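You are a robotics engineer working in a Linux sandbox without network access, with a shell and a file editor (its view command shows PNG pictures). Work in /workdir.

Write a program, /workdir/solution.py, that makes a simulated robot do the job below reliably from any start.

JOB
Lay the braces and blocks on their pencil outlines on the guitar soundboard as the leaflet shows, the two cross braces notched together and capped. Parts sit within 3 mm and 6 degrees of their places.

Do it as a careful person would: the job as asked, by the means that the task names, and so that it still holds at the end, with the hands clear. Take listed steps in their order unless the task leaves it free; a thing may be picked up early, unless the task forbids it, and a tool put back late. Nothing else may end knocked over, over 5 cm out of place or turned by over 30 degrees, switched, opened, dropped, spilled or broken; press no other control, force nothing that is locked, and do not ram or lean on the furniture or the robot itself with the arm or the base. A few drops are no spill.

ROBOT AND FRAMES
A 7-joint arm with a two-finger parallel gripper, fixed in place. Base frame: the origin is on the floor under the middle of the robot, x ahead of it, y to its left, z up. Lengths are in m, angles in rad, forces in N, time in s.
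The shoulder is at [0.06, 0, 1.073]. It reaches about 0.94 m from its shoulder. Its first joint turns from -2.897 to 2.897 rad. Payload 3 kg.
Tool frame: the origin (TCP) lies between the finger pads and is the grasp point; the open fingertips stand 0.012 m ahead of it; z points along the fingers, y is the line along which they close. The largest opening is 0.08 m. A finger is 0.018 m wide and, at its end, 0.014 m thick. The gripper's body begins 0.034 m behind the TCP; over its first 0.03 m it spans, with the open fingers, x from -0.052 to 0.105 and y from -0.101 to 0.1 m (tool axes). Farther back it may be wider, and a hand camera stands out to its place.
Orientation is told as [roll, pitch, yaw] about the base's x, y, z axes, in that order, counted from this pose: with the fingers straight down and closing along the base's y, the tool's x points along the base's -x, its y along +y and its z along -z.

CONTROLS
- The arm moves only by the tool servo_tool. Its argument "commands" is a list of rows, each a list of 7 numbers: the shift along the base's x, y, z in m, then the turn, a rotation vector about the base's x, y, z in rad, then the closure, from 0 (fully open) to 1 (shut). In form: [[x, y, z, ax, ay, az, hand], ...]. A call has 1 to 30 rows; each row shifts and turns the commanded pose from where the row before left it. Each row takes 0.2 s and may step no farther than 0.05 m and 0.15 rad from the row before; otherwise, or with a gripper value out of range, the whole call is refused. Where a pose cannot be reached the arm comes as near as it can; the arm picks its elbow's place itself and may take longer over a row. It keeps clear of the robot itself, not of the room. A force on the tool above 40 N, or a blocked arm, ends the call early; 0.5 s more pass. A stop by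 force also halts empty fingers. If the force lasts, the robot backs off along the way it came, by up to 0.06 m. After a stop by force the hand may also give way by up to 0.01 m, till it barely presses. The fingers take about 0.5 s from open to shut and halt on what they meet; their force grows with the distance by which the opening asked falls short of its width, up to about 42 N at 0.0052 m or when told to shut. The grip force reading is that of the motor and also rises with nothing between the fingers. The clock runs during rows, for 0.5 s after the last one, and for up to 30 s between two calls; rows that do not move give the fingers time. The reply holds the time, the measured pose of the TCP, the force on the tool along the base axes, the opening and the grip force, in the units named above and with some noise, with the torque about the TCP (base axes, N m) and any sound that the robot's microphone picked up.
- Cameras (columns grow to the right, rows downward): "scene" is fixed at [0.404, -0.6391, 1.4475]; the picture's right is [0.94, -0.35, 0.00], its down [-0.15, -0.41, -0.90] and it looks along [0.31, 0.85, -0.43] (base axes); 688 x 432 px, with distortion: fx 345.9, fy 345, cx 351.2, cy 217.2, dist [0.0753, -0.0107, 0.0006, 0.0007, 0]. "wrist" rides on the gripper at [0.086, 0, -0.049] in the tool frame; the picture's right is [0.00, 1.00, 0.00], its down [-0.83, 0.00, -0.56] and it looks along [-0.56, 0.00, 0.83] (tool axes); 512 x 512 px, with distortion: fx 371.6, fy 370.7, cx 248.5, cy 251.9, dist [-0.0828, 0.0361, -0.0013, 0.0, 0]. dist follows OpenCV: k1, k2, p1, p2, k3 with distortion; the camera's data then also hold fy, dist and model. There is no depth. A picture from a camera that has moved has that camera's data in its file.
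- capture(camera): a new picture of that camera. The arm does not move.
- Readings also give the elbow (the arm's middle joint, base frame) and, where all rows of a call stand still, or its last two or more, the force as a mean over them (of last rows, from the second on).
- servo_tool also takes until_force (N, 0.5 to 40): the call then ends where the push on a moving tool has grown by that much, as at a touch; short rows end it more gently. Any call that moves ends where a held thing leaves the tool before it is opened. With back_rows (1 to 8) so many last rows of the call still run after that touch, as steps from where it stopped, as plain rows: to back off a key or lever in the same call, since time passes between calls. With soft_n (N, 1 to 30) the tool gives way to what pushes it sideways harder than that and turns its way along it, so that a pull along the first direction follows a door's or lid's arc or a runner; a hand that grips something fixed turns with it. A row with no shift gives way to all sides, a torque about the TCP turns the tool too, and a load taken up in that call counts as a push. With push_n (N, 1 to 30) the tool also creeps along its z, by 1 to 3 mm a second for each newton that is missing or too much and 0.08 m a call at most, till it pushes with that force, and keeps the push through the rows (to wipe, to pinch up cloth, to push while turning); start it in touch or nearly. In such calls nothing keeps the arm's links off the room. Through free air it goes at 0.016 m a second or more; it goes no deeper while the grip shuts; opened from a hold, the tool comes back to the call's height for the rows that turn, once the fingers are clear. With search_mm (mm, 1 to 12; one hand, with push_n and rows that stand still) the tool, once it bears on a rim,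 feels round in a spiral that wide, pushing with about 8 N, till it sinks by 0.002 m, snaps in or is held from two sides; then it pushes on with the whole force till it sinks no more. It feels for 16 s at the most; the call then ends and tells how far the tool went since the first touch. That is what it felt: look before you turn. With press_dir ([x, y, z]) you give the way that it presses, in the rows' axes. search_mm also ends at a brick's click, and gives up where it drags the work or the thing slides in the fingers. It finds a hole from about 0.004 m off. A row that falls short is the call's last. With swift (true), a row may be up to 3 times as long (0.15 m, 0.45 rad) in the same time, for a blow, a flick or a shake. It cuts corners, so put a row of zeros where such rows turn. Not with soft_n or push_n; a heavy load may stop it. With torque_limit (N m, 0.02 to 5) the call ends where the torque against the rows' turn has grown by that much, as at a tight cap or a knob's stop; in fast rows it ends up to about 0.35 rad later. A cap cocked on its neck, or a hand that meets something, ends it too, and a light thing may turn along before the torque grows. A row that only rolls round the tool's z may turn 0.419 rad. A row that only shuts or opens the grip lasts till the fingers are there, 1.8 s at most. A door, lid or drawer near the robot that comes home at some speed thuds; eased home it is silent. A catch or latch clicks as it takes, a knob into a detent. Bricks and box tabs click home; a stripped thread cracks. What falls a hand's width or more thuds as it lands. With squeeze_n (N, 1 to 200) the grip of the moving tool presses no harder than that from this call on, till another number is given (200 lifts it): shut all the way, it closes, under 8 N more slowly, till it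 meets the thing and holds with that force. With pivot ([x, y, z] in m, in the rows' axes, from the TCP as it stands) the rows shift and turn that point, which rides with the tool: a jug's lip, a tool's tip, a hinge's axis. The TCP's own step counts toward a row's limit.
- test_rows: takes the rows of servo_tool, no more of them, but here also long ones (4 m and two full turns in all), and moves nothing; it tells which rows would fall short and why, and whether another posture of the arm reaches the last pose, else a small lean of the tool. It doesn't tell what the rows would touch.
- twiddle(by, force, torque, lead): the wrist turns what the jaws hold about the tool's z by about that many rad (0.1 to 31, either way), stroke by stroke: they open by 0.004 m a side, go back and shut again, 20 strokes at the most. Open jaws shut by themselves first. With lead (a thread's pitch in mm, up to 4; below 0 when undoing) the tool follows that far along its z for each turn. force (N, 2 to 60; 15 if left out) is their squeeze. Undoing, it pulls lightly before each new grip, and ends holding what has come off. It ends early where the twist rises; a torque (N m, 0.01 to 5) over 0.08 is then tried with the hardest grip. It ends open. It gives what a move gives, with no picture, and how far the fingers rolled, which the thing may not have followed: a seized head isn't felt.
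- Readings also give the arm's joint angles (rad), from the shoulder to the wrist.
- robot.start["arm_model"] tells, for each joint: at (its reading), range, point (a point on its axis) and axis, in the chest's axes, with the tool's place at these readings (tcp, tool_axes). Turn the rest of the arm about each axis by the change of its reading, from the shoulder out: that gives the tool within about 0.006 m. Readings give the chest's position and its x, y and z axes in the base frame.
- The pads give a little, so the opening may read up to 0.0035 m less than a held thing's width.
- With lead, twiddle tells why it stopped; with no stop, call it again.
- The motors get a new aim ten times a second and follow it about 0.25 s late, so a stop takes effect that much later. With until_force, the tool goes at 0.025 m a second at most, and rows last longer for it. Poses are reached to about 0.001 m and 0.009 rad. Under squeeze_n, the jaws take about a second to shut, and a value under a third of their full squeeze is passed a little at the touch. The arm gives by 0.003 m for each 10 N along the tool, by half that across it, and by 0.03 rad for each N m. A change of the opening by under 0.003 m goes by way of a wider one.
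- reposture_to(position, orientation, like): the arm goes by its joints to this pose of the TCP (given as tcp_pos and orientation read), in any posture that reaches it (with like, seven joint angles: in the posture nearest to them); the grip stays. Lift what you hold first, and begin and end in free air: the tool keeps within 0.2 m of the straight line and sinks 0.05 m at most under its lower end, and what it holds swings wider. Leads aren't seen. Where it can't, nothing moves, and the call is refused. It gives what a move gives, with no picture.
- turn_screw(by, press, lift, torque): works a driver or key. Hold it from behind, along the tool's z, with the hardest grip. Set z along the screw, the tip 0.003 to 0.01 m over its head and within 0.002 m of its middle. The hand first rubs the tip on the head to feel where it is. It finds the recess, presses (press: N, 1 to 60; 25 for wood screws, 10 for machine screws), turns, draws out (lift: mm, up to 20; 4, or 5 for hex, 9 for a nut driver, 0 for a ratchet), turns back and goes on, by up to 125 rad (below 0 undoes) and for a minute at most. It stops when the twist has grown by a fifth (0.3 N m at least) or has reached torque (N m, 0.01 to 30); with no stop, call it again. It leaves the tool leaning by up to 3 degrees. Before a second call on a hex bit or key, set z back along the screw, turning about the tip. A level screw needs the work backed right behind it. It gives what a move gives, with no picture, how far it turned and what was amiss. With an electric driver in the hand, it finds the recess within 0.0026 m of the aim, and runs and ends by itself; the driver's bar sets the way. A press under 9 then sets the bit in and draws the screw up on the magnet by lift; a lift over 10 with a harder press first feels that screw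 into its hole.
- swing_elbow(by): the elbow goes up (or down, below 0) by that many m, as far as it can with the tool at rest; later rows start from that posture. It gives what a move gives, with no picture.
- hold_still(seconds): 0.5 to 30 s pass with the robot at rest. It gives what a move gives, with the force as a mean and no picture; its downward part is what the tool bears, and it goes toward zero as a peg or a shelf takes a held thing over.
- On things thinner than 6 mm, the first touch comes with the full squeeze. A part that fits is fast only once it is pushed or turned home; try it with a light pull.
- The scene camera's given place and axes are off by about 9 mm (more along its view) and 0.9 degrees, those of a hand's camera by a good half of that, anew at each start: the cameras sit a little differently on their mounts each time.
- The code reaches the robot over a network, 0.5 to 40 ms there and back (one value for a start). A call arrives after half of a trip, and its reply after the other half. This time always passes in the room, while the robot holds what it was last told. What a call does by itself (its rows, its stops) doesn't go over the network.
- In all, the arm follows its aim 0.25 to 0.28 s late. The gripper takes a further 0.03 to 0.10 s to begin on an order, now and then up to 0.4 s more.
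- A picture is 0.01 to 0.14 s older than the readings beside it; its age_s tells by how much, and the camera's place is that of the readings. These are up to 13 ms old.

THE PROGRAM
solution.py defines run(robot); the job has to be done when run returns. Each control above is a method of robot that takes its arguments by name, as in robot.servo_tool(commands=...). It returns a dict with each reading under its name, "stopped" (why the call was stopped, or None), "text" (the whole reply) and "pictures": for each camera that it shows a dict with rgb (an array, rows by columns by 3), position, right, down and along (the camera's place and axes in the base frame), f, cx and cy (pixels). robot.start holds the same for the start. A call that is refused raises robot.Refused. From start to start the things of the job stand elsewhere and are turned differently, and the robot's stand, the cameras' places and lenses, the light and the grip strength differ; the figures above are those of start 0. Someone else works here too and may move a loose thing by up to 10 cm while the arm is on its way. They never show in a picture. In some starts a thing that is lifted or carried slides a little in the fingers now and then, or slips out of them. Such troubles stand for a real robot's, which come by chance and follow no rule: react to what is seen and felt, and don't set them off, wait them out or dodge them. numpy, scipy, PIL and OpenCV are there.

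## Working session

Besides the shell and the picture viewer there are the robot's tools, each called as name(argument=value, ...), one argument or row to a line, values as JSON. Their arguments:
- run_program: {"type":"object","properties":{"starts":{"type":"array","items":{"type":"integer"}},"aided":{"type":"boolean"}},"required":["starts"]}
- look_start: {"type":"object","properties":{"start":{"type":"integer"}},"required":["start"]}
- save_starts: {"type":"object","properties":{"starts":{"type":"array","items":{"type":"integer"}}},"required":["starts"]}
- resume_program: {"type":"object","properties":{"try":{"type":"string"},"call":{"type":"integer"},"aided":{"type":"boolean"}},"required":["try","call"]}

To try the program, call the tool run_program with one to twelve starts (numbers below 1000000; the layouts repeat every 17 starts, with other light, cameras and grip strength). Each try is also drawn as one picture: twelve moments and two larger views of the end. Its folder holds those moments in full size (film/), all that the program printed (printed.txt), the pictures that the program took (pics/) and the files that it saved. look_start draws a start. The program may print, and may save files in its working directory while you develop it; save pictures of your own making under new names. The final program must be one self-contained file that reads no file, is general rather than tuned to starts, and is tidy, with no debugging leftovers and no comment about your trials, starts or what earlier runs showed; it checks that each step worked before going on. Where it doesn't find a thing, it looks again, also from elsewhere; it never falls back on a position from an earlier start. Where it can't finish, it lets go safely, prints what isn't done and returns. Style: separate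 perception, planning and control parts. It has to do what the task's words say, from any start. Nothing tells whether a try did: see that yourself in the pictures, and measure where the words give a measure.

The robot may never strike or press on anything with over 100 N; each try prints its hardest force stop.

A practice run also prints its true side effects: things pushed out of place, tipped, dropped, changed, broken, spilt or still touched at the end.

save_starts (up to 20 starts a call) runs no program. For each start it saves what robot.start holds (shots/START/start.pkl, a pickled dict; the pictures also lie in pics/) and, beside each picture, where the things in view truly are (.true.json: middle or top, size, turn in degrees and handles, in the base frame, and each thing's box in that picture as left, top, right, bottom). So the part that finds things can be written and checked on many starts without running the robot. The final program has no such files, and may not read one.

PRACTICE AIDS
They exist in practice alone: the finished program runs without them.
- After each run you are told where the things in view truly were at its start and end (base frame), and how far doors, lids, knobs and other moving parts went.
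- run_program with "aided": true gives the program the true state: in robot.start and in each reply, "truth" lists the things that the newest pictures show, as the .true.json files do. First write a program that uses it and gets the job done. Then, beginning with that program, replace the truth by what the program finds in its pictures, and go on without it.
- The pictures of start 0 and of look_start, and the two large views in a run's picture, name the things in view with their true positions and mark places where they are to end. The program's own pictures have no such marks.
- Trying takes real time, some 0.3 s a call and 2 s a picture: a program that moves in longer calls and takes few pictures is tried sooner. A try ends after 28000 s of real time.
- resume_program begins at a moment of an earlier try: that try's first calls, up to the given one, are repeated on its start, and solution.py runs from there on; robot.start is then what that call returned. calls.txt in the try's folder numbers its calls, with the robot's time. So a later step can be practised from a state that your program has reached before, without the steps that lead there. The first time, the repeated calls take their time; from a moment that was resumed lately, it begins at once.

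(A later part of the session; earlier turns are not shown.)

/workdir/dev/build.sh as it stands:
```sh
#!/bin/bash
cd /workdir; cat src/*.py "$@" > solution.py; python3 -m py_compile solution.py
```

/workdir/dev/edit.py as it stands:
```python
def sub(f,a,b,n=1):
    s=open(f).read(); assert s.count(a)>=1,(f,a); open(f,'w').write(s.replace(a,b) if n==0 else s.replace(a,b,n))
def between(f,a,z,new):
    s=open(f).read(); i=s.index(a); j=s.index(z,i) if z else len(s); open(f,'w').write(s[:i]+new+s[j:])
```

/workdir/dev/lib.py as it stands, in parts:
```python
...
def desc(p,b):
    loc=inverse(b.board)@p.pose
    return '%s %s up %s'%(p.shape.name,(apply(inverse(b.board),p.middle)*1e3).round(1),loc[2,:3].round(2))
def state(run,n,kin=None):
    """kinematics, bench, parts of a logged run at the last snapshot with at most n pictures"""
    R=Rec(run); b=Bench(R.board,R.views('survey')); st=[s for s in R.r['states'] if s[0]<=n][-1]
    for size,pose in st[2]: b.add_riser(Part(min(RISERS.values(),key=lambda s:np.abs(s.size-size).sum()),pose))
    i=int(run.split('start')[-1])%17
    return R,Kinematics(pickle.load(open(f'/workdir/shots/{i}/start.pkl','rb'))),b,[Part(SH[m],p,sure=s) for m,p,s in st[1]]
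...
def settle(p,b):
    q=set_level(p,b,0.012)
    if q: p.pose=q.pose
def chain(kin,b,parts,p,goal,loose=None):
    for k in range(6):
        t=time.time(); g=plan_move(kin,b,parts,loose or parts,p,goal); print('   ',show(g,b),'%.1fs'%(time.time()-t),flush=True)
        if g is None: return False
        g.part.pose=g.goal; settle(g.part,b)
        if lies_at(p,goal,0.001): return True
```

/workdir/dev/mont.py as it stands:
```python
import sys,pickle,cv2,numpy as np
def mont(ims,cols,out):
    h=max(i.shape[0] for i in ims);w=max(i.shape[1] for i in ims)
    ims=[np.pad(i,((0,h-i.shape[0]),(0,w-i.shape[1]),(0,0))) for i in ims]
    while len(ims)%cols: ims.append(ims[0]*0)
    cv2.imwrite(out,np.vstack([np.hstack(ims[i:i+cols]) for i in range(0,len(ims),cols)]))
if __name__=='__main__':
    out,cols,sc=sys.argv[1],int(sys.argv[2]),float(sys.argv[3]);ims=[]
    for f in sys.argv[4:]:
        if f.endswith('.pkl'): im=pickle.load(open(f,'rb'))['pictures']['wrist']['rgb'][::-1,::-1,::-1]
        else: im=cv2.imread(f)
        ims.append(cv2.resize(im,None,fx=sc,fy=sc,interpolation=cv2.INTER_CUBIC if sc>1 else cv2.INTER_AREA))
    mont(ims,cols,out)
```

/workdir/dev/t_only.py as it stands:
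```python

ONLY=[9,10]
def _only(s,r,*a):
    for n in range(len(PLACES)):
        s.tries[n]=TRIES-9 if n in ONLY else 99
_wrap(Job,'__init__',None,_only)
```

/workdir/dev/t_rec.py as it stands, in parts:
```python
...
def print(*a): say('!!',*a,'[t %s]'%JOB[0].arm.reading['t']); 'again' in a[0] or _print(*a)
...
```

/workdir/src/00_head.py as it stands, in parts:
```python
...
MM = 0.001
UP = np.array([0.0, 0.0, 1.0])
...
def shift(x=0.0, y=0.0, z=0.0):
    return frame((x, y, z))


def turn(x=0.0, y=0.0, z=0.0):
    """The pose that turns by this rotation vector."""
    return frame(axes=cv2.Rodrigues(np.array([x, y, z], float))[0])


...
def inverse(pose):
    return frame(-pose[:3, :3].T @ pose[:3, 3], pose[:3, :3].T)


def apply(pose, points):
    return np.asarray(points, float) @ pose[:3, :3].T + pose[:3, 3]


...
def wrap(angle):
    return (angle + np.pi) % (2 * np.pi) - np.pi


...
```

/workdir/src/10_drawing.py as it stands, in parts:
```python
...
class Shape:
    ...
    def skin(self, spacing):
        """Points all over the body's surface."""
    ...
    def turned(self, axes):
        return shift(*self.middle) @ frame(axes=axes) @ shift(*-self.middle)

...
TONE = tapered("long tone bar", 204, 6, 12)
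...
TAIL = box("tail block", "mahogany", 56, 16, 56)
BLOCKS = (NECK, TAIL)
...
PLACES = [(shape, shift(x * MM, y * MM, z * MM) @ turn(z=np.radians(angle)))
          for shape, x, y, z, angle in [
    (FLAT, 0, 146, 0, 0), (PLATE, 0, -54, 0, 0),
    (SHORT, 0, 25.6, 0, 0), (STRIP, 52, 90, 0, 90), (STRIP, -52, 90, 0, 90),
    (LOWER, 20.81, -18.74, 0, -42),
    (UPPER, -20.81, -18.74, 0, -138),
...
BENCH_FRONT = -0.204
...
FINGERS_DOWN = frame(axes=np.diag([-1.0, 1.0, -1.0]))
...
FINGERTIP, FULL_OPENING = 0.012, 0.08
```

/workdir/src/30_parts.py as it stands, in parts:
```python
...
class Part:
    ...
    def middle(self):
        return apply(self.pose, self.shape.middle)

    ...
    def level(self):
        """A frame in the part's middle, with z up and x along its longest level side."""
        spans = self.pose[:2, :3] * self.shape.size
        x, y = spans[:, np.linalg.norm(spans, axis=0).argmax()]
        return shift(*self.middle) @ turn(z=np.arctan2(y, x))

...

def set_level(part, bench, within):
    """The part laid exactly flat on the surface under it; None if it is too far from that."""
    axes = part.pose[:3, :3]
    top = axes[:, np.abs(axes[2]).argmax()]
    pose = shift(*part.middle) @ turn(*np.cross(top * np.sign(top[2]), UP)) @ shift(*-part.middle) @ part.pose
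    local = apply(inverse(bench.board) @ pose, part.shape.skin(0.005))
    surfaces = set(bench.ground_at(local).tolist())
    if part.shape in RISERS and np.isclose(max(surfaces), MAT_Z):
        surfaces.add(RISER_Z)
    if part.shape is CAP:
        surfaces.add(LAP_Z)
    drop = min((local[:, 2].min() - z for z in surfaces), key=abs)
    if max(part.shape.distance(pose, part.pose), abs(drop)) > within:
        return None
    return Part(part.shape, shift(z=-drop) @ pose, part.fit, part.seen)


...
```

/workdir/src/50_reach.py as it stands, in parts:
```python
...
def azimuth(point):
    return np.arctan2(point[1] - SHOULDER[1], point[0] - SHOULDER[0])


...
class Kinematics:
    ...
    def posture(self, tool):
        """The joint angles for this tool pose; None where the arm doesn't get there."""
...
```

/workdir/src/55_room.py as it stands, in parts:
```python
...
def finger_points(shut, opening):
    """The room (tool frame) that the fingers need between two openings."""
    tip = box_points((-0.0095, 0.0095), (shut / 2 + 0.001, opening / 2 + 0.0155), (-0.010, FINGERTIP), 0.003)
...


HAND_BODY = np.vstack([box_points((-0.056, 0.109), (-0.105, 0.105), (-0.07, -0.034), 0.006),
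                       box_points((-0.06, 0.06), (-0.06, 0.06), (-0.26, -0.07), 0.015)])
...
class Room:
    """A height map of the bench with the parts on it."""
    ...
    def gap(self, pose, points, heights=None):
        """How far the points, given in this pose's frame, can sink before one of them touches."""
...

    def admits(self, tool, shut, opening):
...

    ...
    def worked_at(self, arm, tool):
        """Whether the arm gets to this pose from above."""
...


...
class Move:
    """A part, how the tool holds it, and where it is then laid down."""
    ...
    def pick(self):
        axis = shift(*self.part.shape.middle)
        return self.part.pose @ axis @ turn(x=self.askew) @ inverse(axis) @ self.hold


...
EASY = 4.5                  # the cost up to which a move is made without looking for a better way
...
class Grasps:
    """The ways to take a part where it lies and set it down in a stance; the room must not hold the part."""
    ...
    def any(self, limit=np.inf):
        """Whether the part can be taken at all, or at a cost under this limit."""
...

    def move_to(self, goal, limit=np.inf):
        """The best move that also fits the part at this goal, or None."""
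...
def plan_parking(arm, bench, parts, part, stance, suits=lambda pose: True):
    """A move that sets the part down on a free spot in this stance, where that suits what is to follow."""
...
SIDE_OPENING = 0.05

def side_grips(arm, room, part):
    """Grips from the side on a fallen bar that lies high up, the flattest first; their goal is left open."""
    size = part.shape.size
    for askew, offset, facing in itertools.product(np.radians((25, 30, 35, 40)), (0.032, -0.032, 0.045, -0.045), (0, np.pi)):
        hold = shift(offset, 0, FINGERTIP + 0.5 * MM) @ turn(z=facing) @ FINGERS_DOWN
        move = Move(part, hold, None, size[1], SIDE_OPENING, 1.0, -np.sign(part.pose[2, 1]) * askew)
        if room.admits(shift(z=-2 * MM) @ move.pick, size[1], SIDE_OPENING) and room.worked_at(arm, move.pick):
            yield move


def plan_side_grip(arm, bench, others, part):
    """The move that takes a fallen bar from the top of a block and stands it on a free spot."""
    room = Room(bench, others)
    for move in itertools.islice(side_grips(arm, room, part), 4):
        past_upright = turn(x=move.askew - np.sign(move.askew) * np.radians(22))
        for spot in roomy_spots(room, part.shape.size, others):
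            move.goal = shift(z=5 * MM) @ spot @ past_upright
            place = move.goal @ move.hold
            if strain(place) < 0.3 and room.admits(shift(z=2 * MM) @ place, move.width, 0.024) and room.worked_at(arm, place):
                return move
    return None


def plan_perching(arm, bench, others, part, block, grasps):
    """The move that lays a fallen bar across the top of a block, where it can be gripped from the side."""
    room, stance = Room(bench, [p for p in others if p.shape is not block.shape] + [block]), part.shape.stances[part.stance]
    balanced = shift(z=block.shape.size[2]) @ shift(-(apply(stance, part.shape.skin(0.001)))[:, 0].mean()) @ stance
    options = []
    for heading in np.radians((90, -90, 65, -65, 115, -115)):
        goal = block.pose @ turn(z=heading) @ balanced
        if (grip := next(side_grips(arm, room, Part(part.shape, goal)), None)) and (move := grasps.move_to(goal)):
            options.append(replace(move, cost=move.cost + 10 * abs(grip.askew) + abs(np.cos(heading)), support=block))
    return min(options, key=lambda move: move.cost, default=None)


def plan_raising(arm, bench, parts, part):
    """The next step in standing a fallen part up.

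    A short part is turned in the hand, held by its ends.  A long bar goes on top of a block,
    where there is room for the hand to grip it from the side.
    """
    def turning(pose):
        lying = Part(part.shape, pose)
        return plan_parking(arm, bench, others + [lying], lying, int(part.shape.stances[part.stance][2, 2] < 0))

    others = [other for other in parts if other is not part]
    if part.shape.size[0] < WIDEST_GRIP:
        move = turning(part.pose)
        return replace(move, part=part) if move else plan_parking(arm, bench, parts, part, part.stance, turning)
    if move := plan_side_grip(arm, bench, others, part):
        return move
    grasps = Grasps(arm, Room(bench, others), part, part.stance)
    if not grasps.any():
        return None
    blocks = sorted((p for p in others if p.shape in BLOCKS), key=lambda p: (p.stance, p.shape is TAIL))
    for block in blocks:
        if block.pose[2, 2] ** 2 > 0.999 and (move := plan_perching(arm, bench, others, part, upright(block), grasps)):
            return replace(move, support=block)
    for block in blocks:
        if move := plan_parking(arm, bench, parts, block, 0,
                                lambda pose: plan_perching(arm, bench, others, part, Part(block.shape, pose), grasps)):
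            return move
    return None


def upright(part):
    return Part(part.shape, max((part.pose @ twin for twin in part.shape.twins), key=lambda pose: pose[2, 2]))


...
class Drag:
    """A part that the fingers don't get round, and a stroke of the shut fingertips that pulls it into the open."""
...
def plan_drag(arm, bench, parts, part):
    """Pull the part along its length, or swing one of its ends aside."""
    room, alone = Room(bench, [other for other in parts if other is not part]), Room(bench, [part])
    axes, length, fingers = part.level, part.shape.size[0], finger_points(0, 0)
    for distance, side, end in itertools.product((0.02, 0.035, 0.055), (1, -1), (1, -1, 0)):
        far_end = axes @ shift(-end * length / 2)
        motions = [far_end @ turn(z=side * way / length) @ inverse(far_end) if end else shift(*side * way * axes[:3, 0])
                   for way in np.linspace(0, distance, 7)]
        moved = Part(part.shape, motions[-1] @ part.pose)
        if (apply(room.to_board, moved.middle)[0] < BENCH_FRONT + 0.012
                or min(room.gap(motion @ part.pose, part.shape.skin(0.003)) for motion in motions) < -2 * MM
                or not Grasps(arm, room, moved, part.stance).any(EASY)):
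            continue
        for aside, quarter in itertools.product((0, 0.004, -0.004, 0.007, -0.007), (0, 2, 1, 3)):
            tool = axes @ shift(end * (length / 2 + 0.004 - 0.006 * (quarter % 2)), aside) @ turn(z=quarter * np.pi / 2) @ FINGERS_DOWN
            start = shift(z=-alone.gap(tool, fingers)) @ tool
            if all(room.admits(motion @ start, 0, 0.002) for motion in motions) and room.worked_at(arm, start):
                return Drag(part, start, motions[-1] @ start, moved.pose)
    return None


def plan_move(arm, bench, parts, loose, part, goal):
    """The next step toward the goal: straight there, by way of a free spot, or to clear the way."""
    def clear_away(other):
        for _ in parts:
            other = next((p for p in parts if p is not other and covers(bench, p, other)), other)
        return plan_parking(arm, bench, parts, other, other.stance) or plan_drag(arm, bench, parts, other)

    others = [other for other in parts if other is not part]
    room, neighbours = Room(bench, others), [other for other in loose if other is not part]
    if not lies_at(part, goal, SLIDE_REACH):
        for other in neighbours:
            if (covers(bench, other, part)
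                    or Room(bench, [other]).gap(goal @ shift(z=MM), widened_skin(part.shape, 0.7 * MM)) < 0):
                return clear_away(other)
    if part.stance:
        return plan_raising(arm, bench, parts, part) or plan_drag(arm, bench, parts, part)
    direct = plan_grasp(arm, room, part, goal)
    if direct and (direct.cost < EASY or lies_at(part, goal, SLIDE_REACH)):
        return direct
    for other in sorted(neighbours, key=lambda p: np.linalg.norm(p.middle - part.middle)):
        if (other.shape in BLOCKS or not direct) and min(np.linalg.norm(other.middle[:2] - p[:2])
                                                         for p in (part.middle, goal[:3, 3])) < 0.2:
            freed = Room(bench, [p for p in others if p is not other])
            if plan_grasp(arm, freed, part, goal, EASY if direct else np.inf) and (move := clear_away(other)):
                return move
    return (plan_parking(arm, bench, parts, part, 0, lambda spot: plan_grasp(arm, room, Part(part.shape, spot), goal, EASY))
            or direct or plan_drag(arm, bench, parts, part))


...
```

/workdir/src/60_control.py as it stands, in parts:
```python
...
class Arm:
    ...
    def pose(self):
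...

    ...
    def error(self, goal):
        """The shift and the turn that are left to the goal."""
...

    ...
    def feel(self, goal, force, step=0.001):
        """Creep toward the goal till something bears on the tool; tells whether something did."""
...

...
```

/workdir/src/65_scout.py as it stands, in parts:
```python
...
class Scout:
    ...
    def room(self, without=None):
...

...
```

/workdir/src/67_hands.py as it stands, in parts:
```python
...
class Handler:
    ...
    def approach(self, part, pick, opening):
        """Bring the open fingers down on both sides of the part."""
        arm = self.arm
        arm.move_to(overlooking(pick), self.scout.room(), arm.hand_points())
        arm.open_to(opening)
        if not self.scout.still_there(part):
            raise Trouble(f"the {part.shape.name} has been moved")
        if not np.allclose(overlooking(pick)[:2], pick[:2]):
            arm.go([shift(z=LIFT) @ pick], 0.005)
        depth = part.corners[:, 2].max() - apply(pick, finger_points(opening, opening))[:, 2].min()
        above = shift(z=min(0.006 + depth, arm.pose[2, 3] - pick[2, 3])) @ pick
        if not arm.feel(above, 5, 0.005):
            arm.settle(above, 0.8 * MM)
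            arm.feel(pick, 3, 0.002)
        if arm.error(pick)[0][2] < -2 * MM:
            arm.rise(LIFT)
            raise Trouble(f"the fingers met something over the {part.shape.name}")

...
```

```bash
cd /workdir; for s in 7 24 1 18; do echo == $s; grep -v "feel False" runs/015_start$s/log.txt | cut -c1-170; done
```

```text
== 7
survey 17 parts
PLACE 9 long tone bar
  examined long tone bar [  57.4 -382.7   -6. ] yaw 180.0 tilt 0.0 fit 0.66 err [-0.6  0.2  0.4] 0 t 127.2 pic 28
  take long tone bar [-0.   0.  13.9] lean 0/0 open 0.018 cost 0.1 to [  11. -115.    0.]
  held w 5.7 f 18.2 [-1.   0.  13.3]
    in hand hover long tone bar [ 0.1  0.4 -0.1] tilt 0 w 5.7
   feel True [-0.58 -0.31  5.4 ] [-0.18 -0.25  0.06] [0.5, -0.5, -0.1]
PLACE 9 long tone bar
  examined long tone bar [  10.8 -115.1    5.3] yaw 167.7 tilt 0.1 fit 0.75 err [ 0.4 -0.1 -0.3] 0 t 175.5 pic 33
PLACE 10 long tone bar
  examined long tone bar [-191.2 -349.4  -21. ] yaw 95.5 tilt 90.0 fit 0.65 err [-0.3  0.3  0.4] 90 t 192.3 pic 36
  examined neck block [  -4.1 -508.9    4. ] yaw -114.8 tilt 0.0 fit 0.67 err [-0.2  0.4  0.4] 0 t 218.5 pic 39
  take neck block [ 0.  0. 45.] lean 0/0 open 0.040 cost 0.2 to [ -88. -382.  -12.]
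!! Trying again: the fingers met something over the neck block. [t 235.2]
PLACE 10 long tone bar
  examined long tone bar [-191.2 -349.7  -21. ] yaw 95.5 tilt 90.0 fit 0.61 err [-0.1  0.1  0.4] 90 t 248.4 pic 43
  examined neck block [  -4.2 -508.9    4. ] yaw -114.4 tilt 0.0 fit 0.59 err [-0.2  0.3  0.4] 0 t 273.3 pic 46
  take neck block [ 0.  0. 45.] lean 0/0 open 0.040 cost 0.2 to [ -88. -382.  -12.]
  held w 27.7 f 17.3 [-0.   0.  46.6]
    in hand hover neck block [ 0.5  0.2 -0.2] tilt 0 w 27.7
   feel True [0.03 0.13 5.9 ] [ 0.   -0.    0.11] [0.3, -0.8, 0.5]
PLACE 10 long tone bar
  examined long tone bar [-191.2 -349.5  -21. ] yaw 95.6 tilt 90.0 fit 0.65 err [-0.2  0.2  0.4] 90 t 317.5 pic 51
  examined neck block [ -87.6 -382.4   16. ] yaw -135.2 tilt 0.0 fit 0.53 err [-0.6  0.1  0.4] 0 t 335.5 pic 54
  take long tone bar [ 40. -10.   6.] lean 0/0 open 0.024 cost 10.2 to [ -86. -377.   47.]
  held w 11.1 f 18.5 [-40.6   6.   10.2]
    in hand hover long tone bar [-0.3 -0.1  0.9] tilt 90 w 11.1
   feel True [-0.19 -0.12  6.1 ] [ 0.41  0.06 -0.07] [0.2, -0.4, 1.5]
PLACE 10 long tone bar
  examined long tone bar [ -87.4 -381.8   46.8] yaw 159.7 tilt 93.1 fit 0.77 err [-0.8  0.6  0.2] 90 t 382.2 pic 59
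  examined neck block [ -87.5 -382.4   16. ] yaw -135.2 tilt 0.0 fit 0.51 err [-0.5  0.1  0.4] 0 t 404.8 pic 62
  take long tone bar [ -0.  -12.4   6. ] lean 3/0 open 0.024 cost 9.6 to [ -86. -377.   47.]
  held w 10.8 f 18.1 [-0.1  6.  13.2]
PLACE 10 long tone bar
  examined long tone bar [ -86.9 -381.3   46.6] yaw 159.5 tilt 92.6 fit 0.80 err [0.1 0.3 0.1] 90 t 435.4 pic 66
  examined neck block [ -87.4 -382.3   16. ] yaw -135.2 tilt 0.0 fit 0.52 err [-0.5  0.2  0.4] 0 t 458.1 pic 69
  take long tone bar [ -0.  -12.4   6. ] lean 3/0 open 0.024 cost 9.5 to [ -86. -377.   47.]
  held w 11.3 f 18.4 [ 0.6  6.  11.4]
   feel True [ 0.22 -0.39  2.63] [-0.02  0.04  0.1 ] [0.1, 0.8, 0.2]
PLACE 10 long tone bar
  examined long tone bar [ -87.8 -382.6   46.7] yaw 159.9 tilt 92.6 fit 0.78 err [ 0.4 -0.2  0.2] 90 t 495.4 pic 73
  examined neck block [ -87.4 -382.6   16. ] yaw -135.1 tilt 0.0 fit 0.49 err [-0.4  0.1  0.4] 0 t 518.4 pic 76
  take long tone bar [ -0.  -12.4   6. ] lean 3/0 open 0.024 cost 8.7 to [ -86. -377.   47.]
  held w 11.3 f 18.7 [-0.9  6.  11.6]
PLACE 10 long tone bar
  examined long tone bar [ -87.7 -381.6   46.5] yaw 159.8 tilt 92.9 fit 0.78 err [-0.2  0.5 -0. ] 90 t 552.5 pic 80
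  examined neck block [ -87.6 -382.5   16. ] yaw -135.3 tilt 0.0 fit 0.50 err [-0.5 -0.   0.4] 0 t 574.6 pic 83
  take long tone bar [ -0.  -12.4   6. ] lean 3/0 open 0.024 cost 9.6 to [ -86. -377.   47.]
  held w 11.2 f 18.3 [ 0.1  6.  11.3]
PLACE 10 long tone bar
  examined long tone bar [ -87.5 -381.2   46.7] yaw 159.8 tilt 92.9 fit 0.78 err [-0.4 -0.   0.1] 90 t 607.2 pic 87
  examined neck block [ -87.4 -382.6   16. ] yaw -135.0 tilt 0.0 fit 0.52 err [-0.3  0.1  0.4] 0 t 629.3 pic 90
  take long tone bar [ -0.  -12.4   6. ] lean 3/0 open 0.024 cost 8.7 to [ -86. -377.   47.]
  held w 10.8 f 17.9 [-0.4  6.  12.7]
   feel True [-0.26 -0.32  2.68] [-0.08  0.17  0.06] [0.4, -0.4, 0.0]
PLACE 10 long tone bar
  examined long tone bar [ -88.  -382.4   46.8] yaw 160.0 tilt 93.0 fit 0.79 err [ 0.1 -0.2  0.3] 90 t 669.7 pic 94
  examined neck block [ -87.5 -382.4   16. ] yaw -135.1 tilt 0.0 fit 0.53 err [-0.5  0.1  0.4] 0 t 692.3 pic 97
  take long tone bar [ -0.  -12.4   6. ] lean 3/0 open 0.024 cost 9.6 to [ -86. -377.   47.]
  held w 11.2 f 18.0 [-0.8  6.  12.7]
   feel True [-0.06 -0.6   2.89] [ 0.07 -0.14  0.15] [-0.1, 0.5, -0.3]
   feel True [0.64 0.2  2.79] [-0.1   0.22 -0.2 ] [0.1, 0.6, 1.2]
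   feel True [-0.26  0.2   2.49] [0.12 0.01 0.2 ] [-0.4, 0.2, 0.5]
review changed []
!! Not laid: wide flat brace, bridge plate, short soundhole block, soundhole strip, soundhole strip, lower cross brace, upper cross brace, lap cap, thick upper bar, long 
== 24
survey 17 parts
PLACE 9 long tone bar
  examined long tone bar [  58.5 -382.6   -6. ] yaw 180.0 tilt 0.0 fit 0.54 err [ 0.   0.9 -0.2] 0 t 137.1 pic 28
  take long tone bar [-0.   0.  13.9] lean 0/0 open 0.018 cost 0.1 to [  11. -115.    0.]
  held w 5.2 f 23.0 [ 0.7  0.  13.7]
    in hand hover long tone bar [ 0.3  0.1 -0.2] tilt 0 w 5.2
   feel True [0.45 0.02 5.9 ] [ 0.25  0.36 -0.11] [-0.5, -0.1, -0.3]
PLACE 9 long tone bar
  examined long tone bar [  10.7 -114.8    6. ] yaw 167.5 tilt 0.0 fit 0.66 err [ 0.1 -0.1 -0.2] 0 t 183.2 pic 33
PLACE 10 long tone bar
  examined long tone bar [-191.  -349.2  -21. ] yaw 95.5 tilt 90.0 fit 0.66 err [-0.3  0.6 -0.2] 90 t 199.1 pic 36
  examined neck block [  -3.9 -509.     4. ] yaw 65.2 tilt 0.0 fit 0.66 err [ 0.1  0.4 -0.2] 0 t 226.1 pic 39
  take neck block [ 0.  0. 45.] lean 0/0 open 0.040 cost 0.2 to [ -88. -382.  -12.]
  held w 27.9 f 17.2 [-0.1 -0.  45.3]
    in hand hover neck block [-0.5  0.  -0.1] tilt 0 w 27.9
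   feel True [0.34 0.26 6.  ] [0.17 0.11 0.  ] [-0.1, -0.1, -1.5]
PLACE 10 long tone bar
  examined long tone bar [-191.2 -349.4  -21. ] yaw 95.5 tilt 90.0 fit 0.64 err [-0.3  0.2 -0.2] 90 t 272.9 pic 44
  examined neck block [ -86.8 -382.4   16. ] yaw 44.9 tilt 0.0 fit 0.57 err [-0.  -0.4 -0.2] 0 t 289.0 pic 47
  take long tone bar [ 40. -10.   6.] lean 0/0 open 0.024 cost 10.2 to [ -85. -377.   47.]
  held w 11.0 f 19.3 [-40.2   6.   10.1]
    in hand hover long tone bar [0.1 0.6 0.1] tilt 90 w 11.0
   feel True [-0.07  0.17  5.9 ] [0.21 0.1  0.15] [0.0, -0.2, 1.0]
PLACE 10 long tone bar
  examined long tone bar [ -86.5 -381.9   46.6] yaw 159.9 tilt 92.7 fit 0.77 err [-0.2  0.1 -0.6] 90 t 334.7 pic 52
  examined neck block [ -86.7 -382.5   16. ] yaw 44.9 tilt 0.0 fit 0.56 err [ 0.1 -0.5 -0.2] 0 t 349.4 pic 55
  take long tone bar [ -0.  -12.4   6. ] lean 3/0 open 0.024 cost 8.7 to [ -85. -377.   47.]
  held w 11.3 f 18.6 [-0.7  6.  12.7]
PLACE 10 long tone bar
  examined long tone bar [ -86.4 -381.3   46.7] yaw 159.6 tilt 92.8 fit 0.81 err [-0.5  0.6 -0.5] 90 t 384.2 pic 59
  examined neck block [ -86.6 -382.5   16. ] yaw 44.7 tilt 0.0 fit 0.59 err [ 0.2 -0.4 -0.2] 0 t 399.9 pic 62
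  take long tone bar [ -0.  -12.4   6. ] lean 3/0 open 0.024 cost 9.6 to [ -85. -377.   47.]
  held w 11.4 f 18.4 [-0.8  6.  13.2]
   feel True [0.78 0.26 2.63] [ 0.05  0.16 -0.14] [0.3, -0.2, 0.0]
   feel True [-0.02 -0.14  2.53] [-0.11 -0.04  0.03] [0.2, -0.5, 0.5]
PLACE 10 long tone bar
  examined long tone bar [ -87.4 -381.9   47. ] yaw 159.6 tilt 93.0 fit 0.74 err [ 0.2  0.5 -0.2] 90 t 447.0 pic 66
  examined neck block [ -86.8 -382.5   16. ] yaw 45.1 tilt 0.0 fit 0.54 err [ 0.  -0.5 -0.2] 0 t 462.3 pic 69
  take long tone bar [ -0.  -11.2   6. ] lean 3/0 open 0.024 cost 8.2 to [ -85. -377.   47.]
  held w 10.8 f 18.3 [ 0.1  6.  11.4]
PLACE 10 long tone bar
  examined long tone bar [ -87.2 -381.5   46.9] yaw 159.6 tilt 92.9 fit 0.75 err [ 0.1 -0.1 -0.3] 90 t 500.6 pic 73
  examined neck block [ -86.9 -382.2   16. ] yaw 44.8 tilt 0.0 fit 0.54 err [-0.3 -0.3 -0.2] 0 t 515.2 pic 76
  take long tone bar [ -0.  -11.2   6. ] lean 3/0 open 0.024 cost 9.1 to [ -85. -376.   47.]
  held w 11.3 f 18.7 [ 0.2  6.  11.7]
PLACE 10 long tone bar
  examined long tone bar [ -87.1 -381.2   46.9] yaw 159.5 tilt 92.7 fit 0.80 err [-0.1  0.2 -0.3] 90 t 553.5 pic 80
  examined neck block [ -86.9 -382.2   16. ] yaw 44.9 tilt 0.0 fit 0.52 err [-0.2 -0.4 -0.2] 0 t 568.6 pic 83
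  take long tone bar [ -0.  -11.2   6. ] lean 3/0 open 0.024 cost 9.0 to [ -85. -376.   47.]
  held w 11.2 f 18.3 [-0.2  6.  11.9]
PLACE 10 long tone bar
  examined long tone bar [ -87.  -381.4   46.7] yaw 159.6 tilt 93.0 fit 0.76 err [ 0.1  0.1 -0.5] 90 t 605.3 pic 87
  examined neck block [ -86.8 -382.2   16. ] yaw 45.0 tilt 0.0 fit 0.53 err [-0.2 -0.3 -0.2] 0 t 620.1 pic 90
  take long tone bar [ -0.  -12.4   6. ] lean 3/0 open 0.024 cost 9.6 to [ -85. -376.   47.]
  held w 10.9 f 17.6 [-0.2  6.  13.1]
   feel True [ 0.44 -0.75  2.78] [0.2  0.11 0.13] [0.2, -0.1, -0.3]
   feel True [-0.66 -0.35  2.68] [-0.21 -0.09 -0.33] [-0.2, 0.6, 1.2]
   feel True [-0.36  0.65  2.78] [ 0.14 -0.3  -0.04] [0.0, 0.1, 0.7]
   feel True [-0.16 -0.05  2.78] [ 0.23  0.18 -0.04] [0.1, 0.4, 0.8]
PLACE 10 long tone bar
  examined long tone bar [ -87.7 -381.7   47. ] yaw 159.8 tilt 92.8 fit 0.79 err [-0.2  0.4 -0.2] 90 t 678.0 pic 94
  examined neck block [ -86.8 -382.4   16. ] yaw 44.8 tilt 0.0 fit 0.56 err [-0.  -0.5 -0.2] 0 t 692.3 pic 97
  take long tone bar [ -0.  -12.4   6. ] lean 3/0 open 0.024 cost 8.6 to [ -85. -377.   47.]
  held w 11.2 f 18.1 [-0.3  6.  11.7]
   feel True [-0.45  0.01  3.33] [-0.22 -0.22  0.  ] [-0.3, -0.5, 0.2]
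review changed []
!! Not laid: wide flat brace, bridge plate, short soundhole block, soundhole strip, soundhole strip, lower cross brace, upper cross brace, lap cap, thick upper bar, long 
== 1
survey 17 parts
PLACE 9 long tone bar
  examined long tone bar [-175.6 -147.4  -18. ] yaw 90.3 tilt 0.0 fit 0.57 err [ 0.1 -0.2  0.3] 0 t 133.8 pic 28
  DRAG long tone bar [-175.6 -147.4  -18. ] yaw 90.3 tilt 0.0 -> long tone bar [-185.6 -147.   -18. ] yaw 84.6 tilt 0.0
   feel True [ 0.09 -0.16  2.54] [-0.17 -0.    0.01] [-0.1, -0.6, -1.0]
PLACE 9 long tone bar
  examined long tone bar [-195.3 -145.7  -18.7] yaw 90.1 tilt 2.0 fit 0.71 err [ 0.4  0.6 -0.5] 0 t 177.4 pic 32
  take long tone bar [-2.1  0.  16.6] lean 10/10 open 0.018 cost 1.6 to [  11. -115.    0.]
  held w 5.3 f 20.9 [-0.7 -0.  16.9]
    in hand hover long tone bar [ 0.2 -0.1 -1.7] tilt 1 w 5.3
   feel True [ 0.   -1.01  4.46] [ 0.07 -0.21 -0.35] [-0.6, -0.3, 0.7]
   feel True [-0.1   0.09  4.06] [-0.3  -0.07  0.12] [-0.2, 0.0, 1.3]
PLACE 9 long tone bar
  examined long tone bar [  11.4 -115.     5.2] yaw 167.8 tilt 0.2 fit 0.77 err [ 0.1 -0.1 -0.5] 0 t 232.4 pic 37
PLACE 10 long tone bar
  examined long tone bar [  57.5 -382.7   -6. ] yaw 179.9 tilt 0.0 fit 0.56 err [-0.1  0.1  0.3] 0 t 251.7 pic 40
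  take long tone bar [-0.   0.  13.9] lean 0/0 open 0.018 cost 0.1 to [ -17. -148.    0.]
  held w 5.5 f 20.9 [ 0.9 -0.  14. ]
    in hand hover long tone bar [-0.2 -0.1  0.5] tilt 0 w 5.5
   feel True [0.08 0.1  5.8 ] [ 0.11 -0.03 -0.03] [-0.4, 0.1, 0.3]
PLACE 10 long tone bar
  examined long tone bar [ -16.7 -147.9    6. ] yaw 164.7 tilt 0.0 fit 0.63 err [-0.  -0.   0.3] 0 t 299.0 pic 45
review changed []
!! Not laid: wide flat brace, bridge plate, short soundhole block, soundhole strip, soundhole strip, lower cross brace, upper cross brace, lap cap, thick upper bar, finge
== 18
survey 17 parts
PLACE 9 long tone bar
  examined long tone bar [-175.8 -147.2  -18. ] yaw 90.3 tilt 0.0 fit 0.53 err [ 0.1 -0.2  0. ] 0 t 131.7 pic 28
  DRAG long tone bar [-175.8 -147.2  -18. ] yaw 90.3 tilt 0.0 -> long tone bar [-185.7 -146.8  -18. ] yaw 84.7 tilt 0.0
   feel True [ 0.21 -0.08  2.59] [ 0.11 -0.11 -0.13] [0.5, 0.0, -0.5]
PLACE 9 long tone bar
  examined long tone bar [-194.6 -145.5  -18. ] yaw 89.6 tilt 0.0 fit 0.64 err [ 0.2 -0.5  0. ] 0 t 176.7 pic 32
  take long tone bar [-2.1  0.  15.4] lean 10/10 open 0.018 cost 1.3 to [  11. -115.    0.]
  held w 5.4 f 17.1 [-1.  -0.  14.8]
    in hand hover long tone bar [0.9 0.2 0.4] tilt 0 w 5.4
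   feel True [0.48 0.72 5.4 ] [-0.25  0.17 -0.2 ] [0.1, -0.4, 0.1]
PLACE 9 long tone bar
  examined long tone bar [  10.9 -113.9    6. ] yaw 167.4 tilt 0.0 fit 0.66 err [-0.3 -0.1  0. ] 0 t 230.6 pic 37
PLACE 10 long tone bar
  examined long tone bar [  57.1 -382.7   -6. ] yaw 179.9 tilt 0.0 fit 0.58 err [-0.3  0.1  0. ] 0 t 250.0 pic 40
  take long tone bar [-0.   0.  13.9] lean 0/0 open 0.018 cost 0.1 to [ -17. -148.    0.]
  held w 5.8 f 16.3 [-0.8  0.  15.1]
    in hand hover long tone bar [-0.4 -0.2  0.4] tilt 0 w 5.8
   feel True [0.16 0.14 5.9 ] [ 0.1  -0.09 -0.07] [-1.0, -0.1, 0.2]
PLACE 10 long tone bar
  examined long tone bar [ -16.4 -147.8    6. ] yaw 164.9 tilt 0.0 fit 0.80 err [0.4 0.1 0. ] 0 t 297.4 pic 45
review changed []
!! Not laid: wide flat brace, bridge plate, short soundhole block, soundhole strip, soundhole strip, lower cross brace, upper cross brace, lap cap, thick upper bar, finge
```

```bash
cd /workdir && cat > /tmp/a.py <<'EOF'
exec(open('/workdir/dev/lib.py').read())
R,kin,b,parts=state('runs/015_start7',60)
p=max((q for q in parts if q.shape is TONE),key=lambda q:q.middle[2]); print(desc(p,b))
others=[q for q in parts if q is not p]; room=Room(b,others)
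p.pose=p.level@shift(z=-0.003)@TONE.stances[p.stance]; print(desc(p,b))
for h in range(0,360,30):
  q=Part(TONE,shift(*p.middle)@turn(z=np.radians(h))@shift(*-p.middle)@p.pose); out=[]
  for askew in (25,30,35,40):
    s=''
    for offset,facing in itertools.product((0.04,-0.04),(0,np.pi)):
        hold = shift(offset, 0, FINGERTIP + 0.5 * MM) @ turn(z=facing) @ FINGERS_DOWN
        m=Move(q, hold, None, 0.006, SIDE_OPENING, 1.0, -np.sign(q.pose[2, 1]) * np.radians(askew))
        s+=' %3.0f%s%s'%(room.gap(m.pick,HAND_BODY)*1e3,'K' if kin.posture(m.pick) is not None else '-','R' if room.worked_at(kin,m.pick) else '-')
    out.append(s)
  print(h,'dir %4.0f'%np.degrees(wrap(np.arctan2(m.pick[1,2],m.pick[0,2])-azimuth(p.middle))),'|'.join(out))
EOF
python3 /tmp/a.py
```

```text
long tone bar [ -87.4 -381.8   46.8] up [ 0.   -1.   -0.05]
long tone bar [ -87.4 -381.8   46.8] up [0. 1. 0.]
0 dir  -69  -29KR -29KR -21KR -29KR| -18KR -18KR -14KR -20KR| -10KR -10KR  -8KR  -8KR|  -4KR  -4KR  -6KR  -6KR
30 dir  -39  -29-- -23-- -29-- -29--| -22-- -17-- -22-- -22--| -14-- -14-- -14-- -14--|  -6--  -6--  -6--  -6--
60 dir   -9  -29-- -19-- -29-- -29--| -22-- -12-- -22-- -22--| -14--  -4-- -14-- -14--|  -6--   4--  -6--  -6--
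90 dir   21  -25-- -19-- -28-- -25--| -12--  -7-- -21-- -12--|  -4--   8-- -13--  -4--|   4--  16--  -5--   4--
120 dir   51  -19-- -19-- -14-- -19--|  -7--  -7--   0--  -7--|   8--   8--   8--   8--|  16--  16--  16--  16--
150 dir   81  -47KR -63-- -19KR -19--| -31KR -51-- -12KR -12--| -19KR -34--  -4KR  -4--|  -8KR -22--   4KR   4--
180 dir  111  -59KR -59-- -19KR -59--| -53KR -53-- -12KR -56--| -48KR -48--   1KR -48--| -40KR -40--  13KR -40--
210 dir  141  -55-- -55-- -55KR -55--| -48-- -48-- -48KR -48K-| -45KR -45-- -42KR -42KR| -40KR -40-- -40KR -40KR
240 dir  171  -63-- -33-- -63-- -63--| -56-- -28-- -56-- -56--| -48-- -20-- -48-- -48--| -40-- -12-- -40KR -40KR
270 dir -159  -30-- -30-- -63-- -30--| -25-- -25-- -41-- -25--| -19KR -19KR -29-- -19--| -12KR -12KR -17KR -12KR
300 dir -129  -35KR -29KR -35-- -35--| -28KR -21KR -28KR -28KR| -20KR -13KR -20KR -20KR| -12KR  -5KR -12KR -12KR
330 dir  -99  -27KR -28KR -35KR -26KR| -22KR -22KR -28KR -22KR| -14KR -14KR -20KR -14KR|  -6KR  -8KR -12KR  -6KR
```

```bash
cd /workdir && cat > /tmp/e.py <<'EOF'
exec(open('/workdir/dev/edit.py').read())
f='src/55_room.py'
between(f,"def side_grips(","def plan_side_grip(",'''def side_grips(arm, room, part, most_askew=45, margin=0.0):
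    """Grips from the side on a fallen bar that lies high up, the flattest first; their goal is left open."""
    width, side = part.shape.size[1], -np.sign(part.pose[2, 1])
    for askew, offset, facing in itertools.product(range(24, most_askew + 1, 3), (0.034, -0.034, 0.045, -0.045), (0, np.pi)):
        hold = shift(offset, 0, FINGERTIP + 0.5 * MM) @ turn(z=facing) @ FINGERS_DOWN
        move = Move(part, hold, None, width, SIDE_OPENING, 1.0, side * np.radians(askew))
        if (room.gap(move.pick, HAND_BODY) > 3 * MM + margin and room.admits(move.pick, width, SIDE_OPENING)
                and room.worked_at(arm, move.pick)):
            yield move


''')
between(f,"def plan_perching(","def plan_raising(",'''def plan_perching(arm, grasps, block, most_askew):
    """The move that lays a fallen bar across the top of a block, where it can be gripped from the side."""
    part = grasps.part
    stance = part.shape.stances[part.stance]
    balanced = shift(-apply(stance, part.shape.skin(0.001))[:, 0].mean(), 0, block.shape.size[2]) @ stance
    for heading in np.radians((90, -90, 65, -65, 115, -115)):
        goal = upright(block).pose @ turn(z=heading) @ balanced
        grips = side_grips(arm, grasps.room, Part(part.shape, goal), most_askew, margin=2 * MM)
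        if len(list(itertools.islice(grips, 2))) == 2 and (move := grasps.move_to(goal)):
            return replace(move, support=block)
    return None


''')
between(f,"    blocks = sorted((p for p in others if p.shape in BLOCKS)","def upright(",'''    blocks = sorted((p for p in others if p.shape in BLOCKS), key=lambda p: (p.stance, p.shape is TAIL))
    for block in blocks:
        if abs(block.pose[2, 2]) > 0.999 and (move := plan_perching(arm, grasps, block, 39)):
            return move
    for block, most_askew in itertools.product(blocks, (33, 39)):
        if move := plan_parking(arm, bench, parts, block, 0,
                                lambda pose: plan_perching(arm, grasps, Part(block.shape, pose), most_askew)):
            return move
    return None


''')
between(f,"    \"\"\"Pull the part along its length, or swing","def plan_move(",'''    """Pull the part along its length by its middle, or sideways by one end, till it can be gripped."""
    room, alone = Room(bench, [other for other in parts if other is not part]), Room(bench, [part])
    axes, length = part.level, part.shape.size[0]
    for distance, side, end in itertools.product((0.012, 0.02, 0.035, 0.055), (1, -1), (1, -1, 0)):
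        motions = [shift(*side * way * axes[:3, abs(end)]) for way in np.linspace(0, distance, 7)]
        moved = Part(part.shape, motions[-1] @ part.pose)
        if (apply(room.to_board, moved.middle)[0] < BENCH_FRONT + 0.012
                or min(room.gap(motion @ part.pose, part.shape.skin(0.003)) for motion in motions) < -2 * MM
                or not Grasps(arm, room, moved, part.stance).any(EASY)):
            continue
        for aside, quarter in itertools.product((0, 0.004, -0.004, 0.007, -0.007), (0, 2, 1, 3)):
            tool = axes @ shift(end * (length / 2 - 0.002), aside) @ turn(z=quarter * np.pi / 2) @ FINGERS_DOWN
            start = shift(z=-alone.gap(tool, finger_points(0, 0))) @ tool
            if all(room.admits(motion @ start, 0, 0.002) for motion in motions) and room.worked_at(arm, start):
                return Drag(part, start, motions[-1] @ start, moved.pose)
    return None


''')
sub(f,"    if move := plan_side_grip(arm, bench, others, part):\n        return move\n","""    if move := plan_side_grip(arm, bench, others, levelled(part)):
        return move
""")
f='src/30_parts.py'
sub(f,'''def set_level(part, bench, within):
    """The part laid exactly flat on the surface under it; None if it is too far from that."""
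    axes = part.pose[:3, :3]
    top = axes[:, np.abs(axes[2]).argmax()]
    pose = shift(*part.middle) @ turn(*np.cross(top * np.sign(top[2]), UP)) @ shift(*-part.middle) @ part.pose
''','''def levelled(part):
    """The part's pose, turned about its middle till a face is level."""
    axes = part.pose[:3, :3]
    top = axes[:, np.abs(axes[2]).argmax()]
    return shift(*part.middle) @ turn(*np.cross(top * np.sign(top[2]), UP)) @ shift(*-part.middle) @ part.pose


def set_level(part, bench, within):
    """The part laid exactly flat on the surface under it; None if it is too far from that."""
    pose = levelled(part)
''')
f='src/55_room.py'
sub(f,"""    if move := plan_side_grip(arm, bench, others, levelled(part)):
        return move
""","""    if move := plan_side_grip(arm, bench, others, part):
        return move
""")
sub(f,'''        axis = shift(*self.part.shape.middle)
        return self.part.pose @ axis @ turn(x=self.askew) @ inverse(axis) @ self.hold
''','''        if not self.askew:
            return self.part.pose @ self.hold
        return levelled(self.part) @ self.part.shape.turned(turn(x=self.askew)[:3, :3]) @ self.hold
''')
f='src/67_hands.py'
sub(f,'''        if not arm.feel(above, 5, 0.005):
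            arm.settle(above, 0.8 * MM)
            arm.feel(pick, 3, 0.002)
        if arm.error(pick)[0][2] < -2 * MM:
''','''        if not (touched := arm.feel(above, 5, 0.005)):
            arm.settle(above, 0.8 * MM)
            touched = arm.feel(pick, 3, 0.002) or arm.error(pick)[0][2] < -MM and arm.feel(pick, 3, 0.002)
        if touched and arm.error(pick)[0][2] < -2 * MM:
''')
EOF
python3 /tmp/e.py; cat > /tmp/a.py <<'EOF'
exec(open('/workdir/dev/lib.py').read())
R,kin,b,parts=state('runs/014_start7',44)
p=min((q for q in parts if q.shape is TONE),key=lambda q:q.middle[2]); print(desc(p,b),[desc(q,b) for q in parts if q.shape in BLOCKS])
chain(kin,b,parts,p,b.board@PLACES[10][1])
R,kin,b,parts=state('runs/014_start1',46)
p=min((q for q in parts if q.shape is TONE),key=lambda q:q.middle[2]); print(desc(p,b))
chain(kin,b,parts,p,b.board@PLACES[9][1])
EOF
python3 /tmp/a.py
```

```text
long tone bar [-191.3 -349.6  -21. ] up [-0. -1.  0.] ['neck block [  -4.1 -508.3    4. ] up [ 0. -0.  1.]', 'tail block [ -72.3 -507.6    4. ] up [0. 0. 1.]']
    neck block ->  [ -87.8 -382.5   16. ] up [0. 0. 1.] hold [ 0.  0. 45.] lean 0/0 w 28/40 cost 0.2 22.4s
    long tone bar ->  [ -88.  -382.4   47. ] up [ 0. -1.  0.] hold [ 40. -10.   6.] lean 0/0 w 12/24 cost 2.8 1.1s
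    long tone bar ->  [  62.2 -336.    -1.2] up [0.   0.24 0.97] hold [34.   0.  12.5] lean 90/14 w 6/50 cost 1.0 askew 36 1.4s
    long tone bar ->  [ -17. -148.    6.] up [0. 0. 1.] hold [-0.   0.  13.9] lean 0/0 w 6/18 cost 0.1 1.1s
long tone bar [-175.6 -147.6  -18. ] up [0. 0. 1.]
    DRAG long tone bar [-175.6 -147.6  -18. ] up [0. 0. 1.] at [-175.  -247.6   -5.4] to [-187.  -247.6   -5.4] 13.3s
    long tone bar ->  [  11.  -114.9    6. ] up [0. 0. 1.] hold [-2.1  0.  15.4] lean 10/10 w 6/18 cost 1.3 3.7s
```

```bash
cd /workdir && sed -i 's/TRIES-9/TRIES-6/' dev/t_only.py && dev/build.sh dev/t_rec.py dev/t_only.py
```

```text
(no output)
```

run_program(
  starts=[7,24],
  aided=true,
)

```text
start 7: the program ran to its end; ended at 495 s after 336 calls; force stops 0; side effects: none; picture: runs/016_start7/film.png
truly, at the start (base frame, m): rosewood bridge plate middle [0.329, 0.622, 0.762], turned -45.0 degrees; wide flat brace middle [0.286, 0.643, 0.762], turned 45.0 degrees; soundhole strip middle [0.192, 0.55, 0.763], turned 45.0 degrees; soundhole strip middle [0.143, 0.501, 0.763], turned 45.0 degrees; short soundhole block middle [0.344, 0.22, 0.744], turned 74.0 degrees; lower cross brace middle [0.11, 0.723, 0.748], turned 26.0 degrees; upper cross brace middle [0.186, 0.648, 0.759], turned 39.0 degrees; rosewood lap cap middle [0.233, 0.526, 0.762], turned 45.0 degrees; thick upper bar middle [0.798, 0.11, 0.76], turned 45.0 degrees; long tone bar middle [0.769, 0.139, 0.758], turned 45.0 degrees; long tone bar middle [0.569, -0.013, 0.743], turned -39.0 degrees; neck block middle [0.814, 0.006, 0.768], turned 20.0 degrees; tail block middle [0.765, -0.041, 0.768], turned -113.0 degrees; finger brace middle [0.747, 0.253,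 0.757], turned 45.0 degrees; finger brace middle [0.69, 0.197, 0.757], turned 45.0 degrees; finger brace middle [0.634, 0.14, 0.757], turned 45.0 degrees
truly, at the end (base frame, m): rosewood bridge plate middle [0.329, 0.622, 0.762], turned -45.0 degrees; wide flat brace middle [0.286, 0.643, 0.762], turned 45.0 degrees; soundhole strip middle [0.192, 0.55, 0.763], turned 45.0 degrees; soundhole strip middle [0.143, 0.501, 0.763], turned 45.0 degrees; short soundhole block middle [0.344, 0.22, 0.744], turned 74.0 degrees; lower cross brace middle [0.11, 0.723, 0.748], turned 26.0 degrees; upper cross brace middle [0.186, 0.648, 0.759], turned 39.0 degrees; rosewood lap cap middle [0.233, 0.526, 0.762], turned 45.0 degrees; thick upper bar middle [0.796, 0.113, 0.76], turned 45.0 degrees; long tone bar middle [0.547, 0.296, 0.77], turned 33.0 degrees; long tone bar middle [0.551, 0.253, 0.77], turned 30.0 degrees; neck block middle [0.663, 0.04, 0.78], turned 0.0 degrees; tail block middle [0.765, -0.041, 0.768], turned -113.0 degrees; finger brace middle [0.744, 0.256, 0.757], turned 45.0 degrees; finger brace middle [0.688, 0.2, 0.757], turned 45.0 degrees; finger brace middle [0.631, 0.143, 0.757], turned 45.0 degrees
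Not laid: wide flat brace, bridge plate, short soundhole block, soundhole strip, soundhole strip, lower cross brace, upper cross brace, lap cap, thick upper bar, finger brace, finger brace, finger brace, finger brace, neck block, tail block
tries [99, 99, 99, 99, 99, 99, 99, 99, 99, 20, 23, 99, 99, 99, 99, 99, 99] pics 68

start 24: the program ran to its end; ended at 488 s after 331 calls; force stops 0; side effects: none; picture: runs/016_start24/film.png
truly, at the start (base frame, m): rosewood bridge plate middle [0.329, 0.622, 0.762], turned -45.0 degrees; wide flat brace middle [0.286, 0.643, 0.762], turned 45.0 degrees; soundhole strip middle [0.192, 0.55, 0.763], turned 45.0 degrees; soundhole strip middle [0.143, 0.501, 0.763], turned 45.0 degrees; short soundhole block middle [0.344, 0.22, 0.744], turned 74.0 degrees; lower cross brace middle [0.11, 0.723, 0.748], turned 26.0 degrees; upper cross brace middle [0.186, 0.648, 0.759], turned 39.0 degrees; rosewood lap cap middle [0.233, 0.526, 0.762], turned 45.0 degrees; thick upper bar middle [0.798, 0.11, 0.76], turned 45.0 degrees; long tone bar middle [0.769, 0.139, 0.758], turned 45.0 degrees; long tone bar middle [0.569, -0.013, 0.743], turned -39.0 degrees; neck block middle [0.814, 0.006, 0.768], turned 20.0 degrees; tail block middle [0.765, -0.041, 0.768], turned -113.0 degrees; finger brace middle [0.747, 0.253, 0.757], turned 45.0 degrees; finger brace middle [0.69, 0.197, 0.757], turned 45.0 degrees; finger brace middle [0.634, 0.14, 0.757], turned 45.0 degrees
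truly, at the end (base frame, m): rosewood bridge plate middle [0.329, 0.622, 0.762], turned -45.0 degrees; wide flat brace middle [0.286, 0.643, 0.762], turned 45.0 degrees; soundhole strip middle [0.192, 0.55, 0.763], turned 45.0 degrees; soundhole strip middle [0.143, 0.501, 0.763], turned 45.0 degrees; short soundhole block middle [0.344, 0.22, 0.744], turned 74.0 degrees; lower cross brace middle [0.11, 0.723, 0.748], turned 26.0 degrees; upper cross brace middle [0.186, 0.648, 0.759], turned 39.0 degrees; thick upper bar middle [0.798, 0.11, 0.76], turned 45.0 degrees; long tone bar middle [0.547, 0.296, 0.77], turned 33.0 degrees; long tone bar middle [0.551, 0.253, 0.77], turned 30.0 degrees; neck block middle [0.667, 0.035, 0.78], turned 1.0 degrees; tail block middle [0.765, -0.041, 0.768], turned -113.0 degrees; finger brace middle [0.747, 0.253, 0.757], turned 45.0 degrees; finger brace middle [0.69, 0.197, 0.757], turned 45.0 degrees; finger brace middle [0.634, 0.14, 0.757], turned 45.0 degrees; finger brace middle [0.577, 0.083, 0.757], turned 45.0 degrees
Not laid: wide flat brace, bridge plate, short soundhole block, soundhole strip, soundhole strip, lower cross brace, upper cross brace, lap cap, thick upper bar, finger brace, finger brace, finger brace, finger brace, neck block, tail block
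tries [99, 99, 99, 99, 99, 99, 99, 99, 99, 20, 23, 99, 99, 99, 99, 99, 99] pics 68
```

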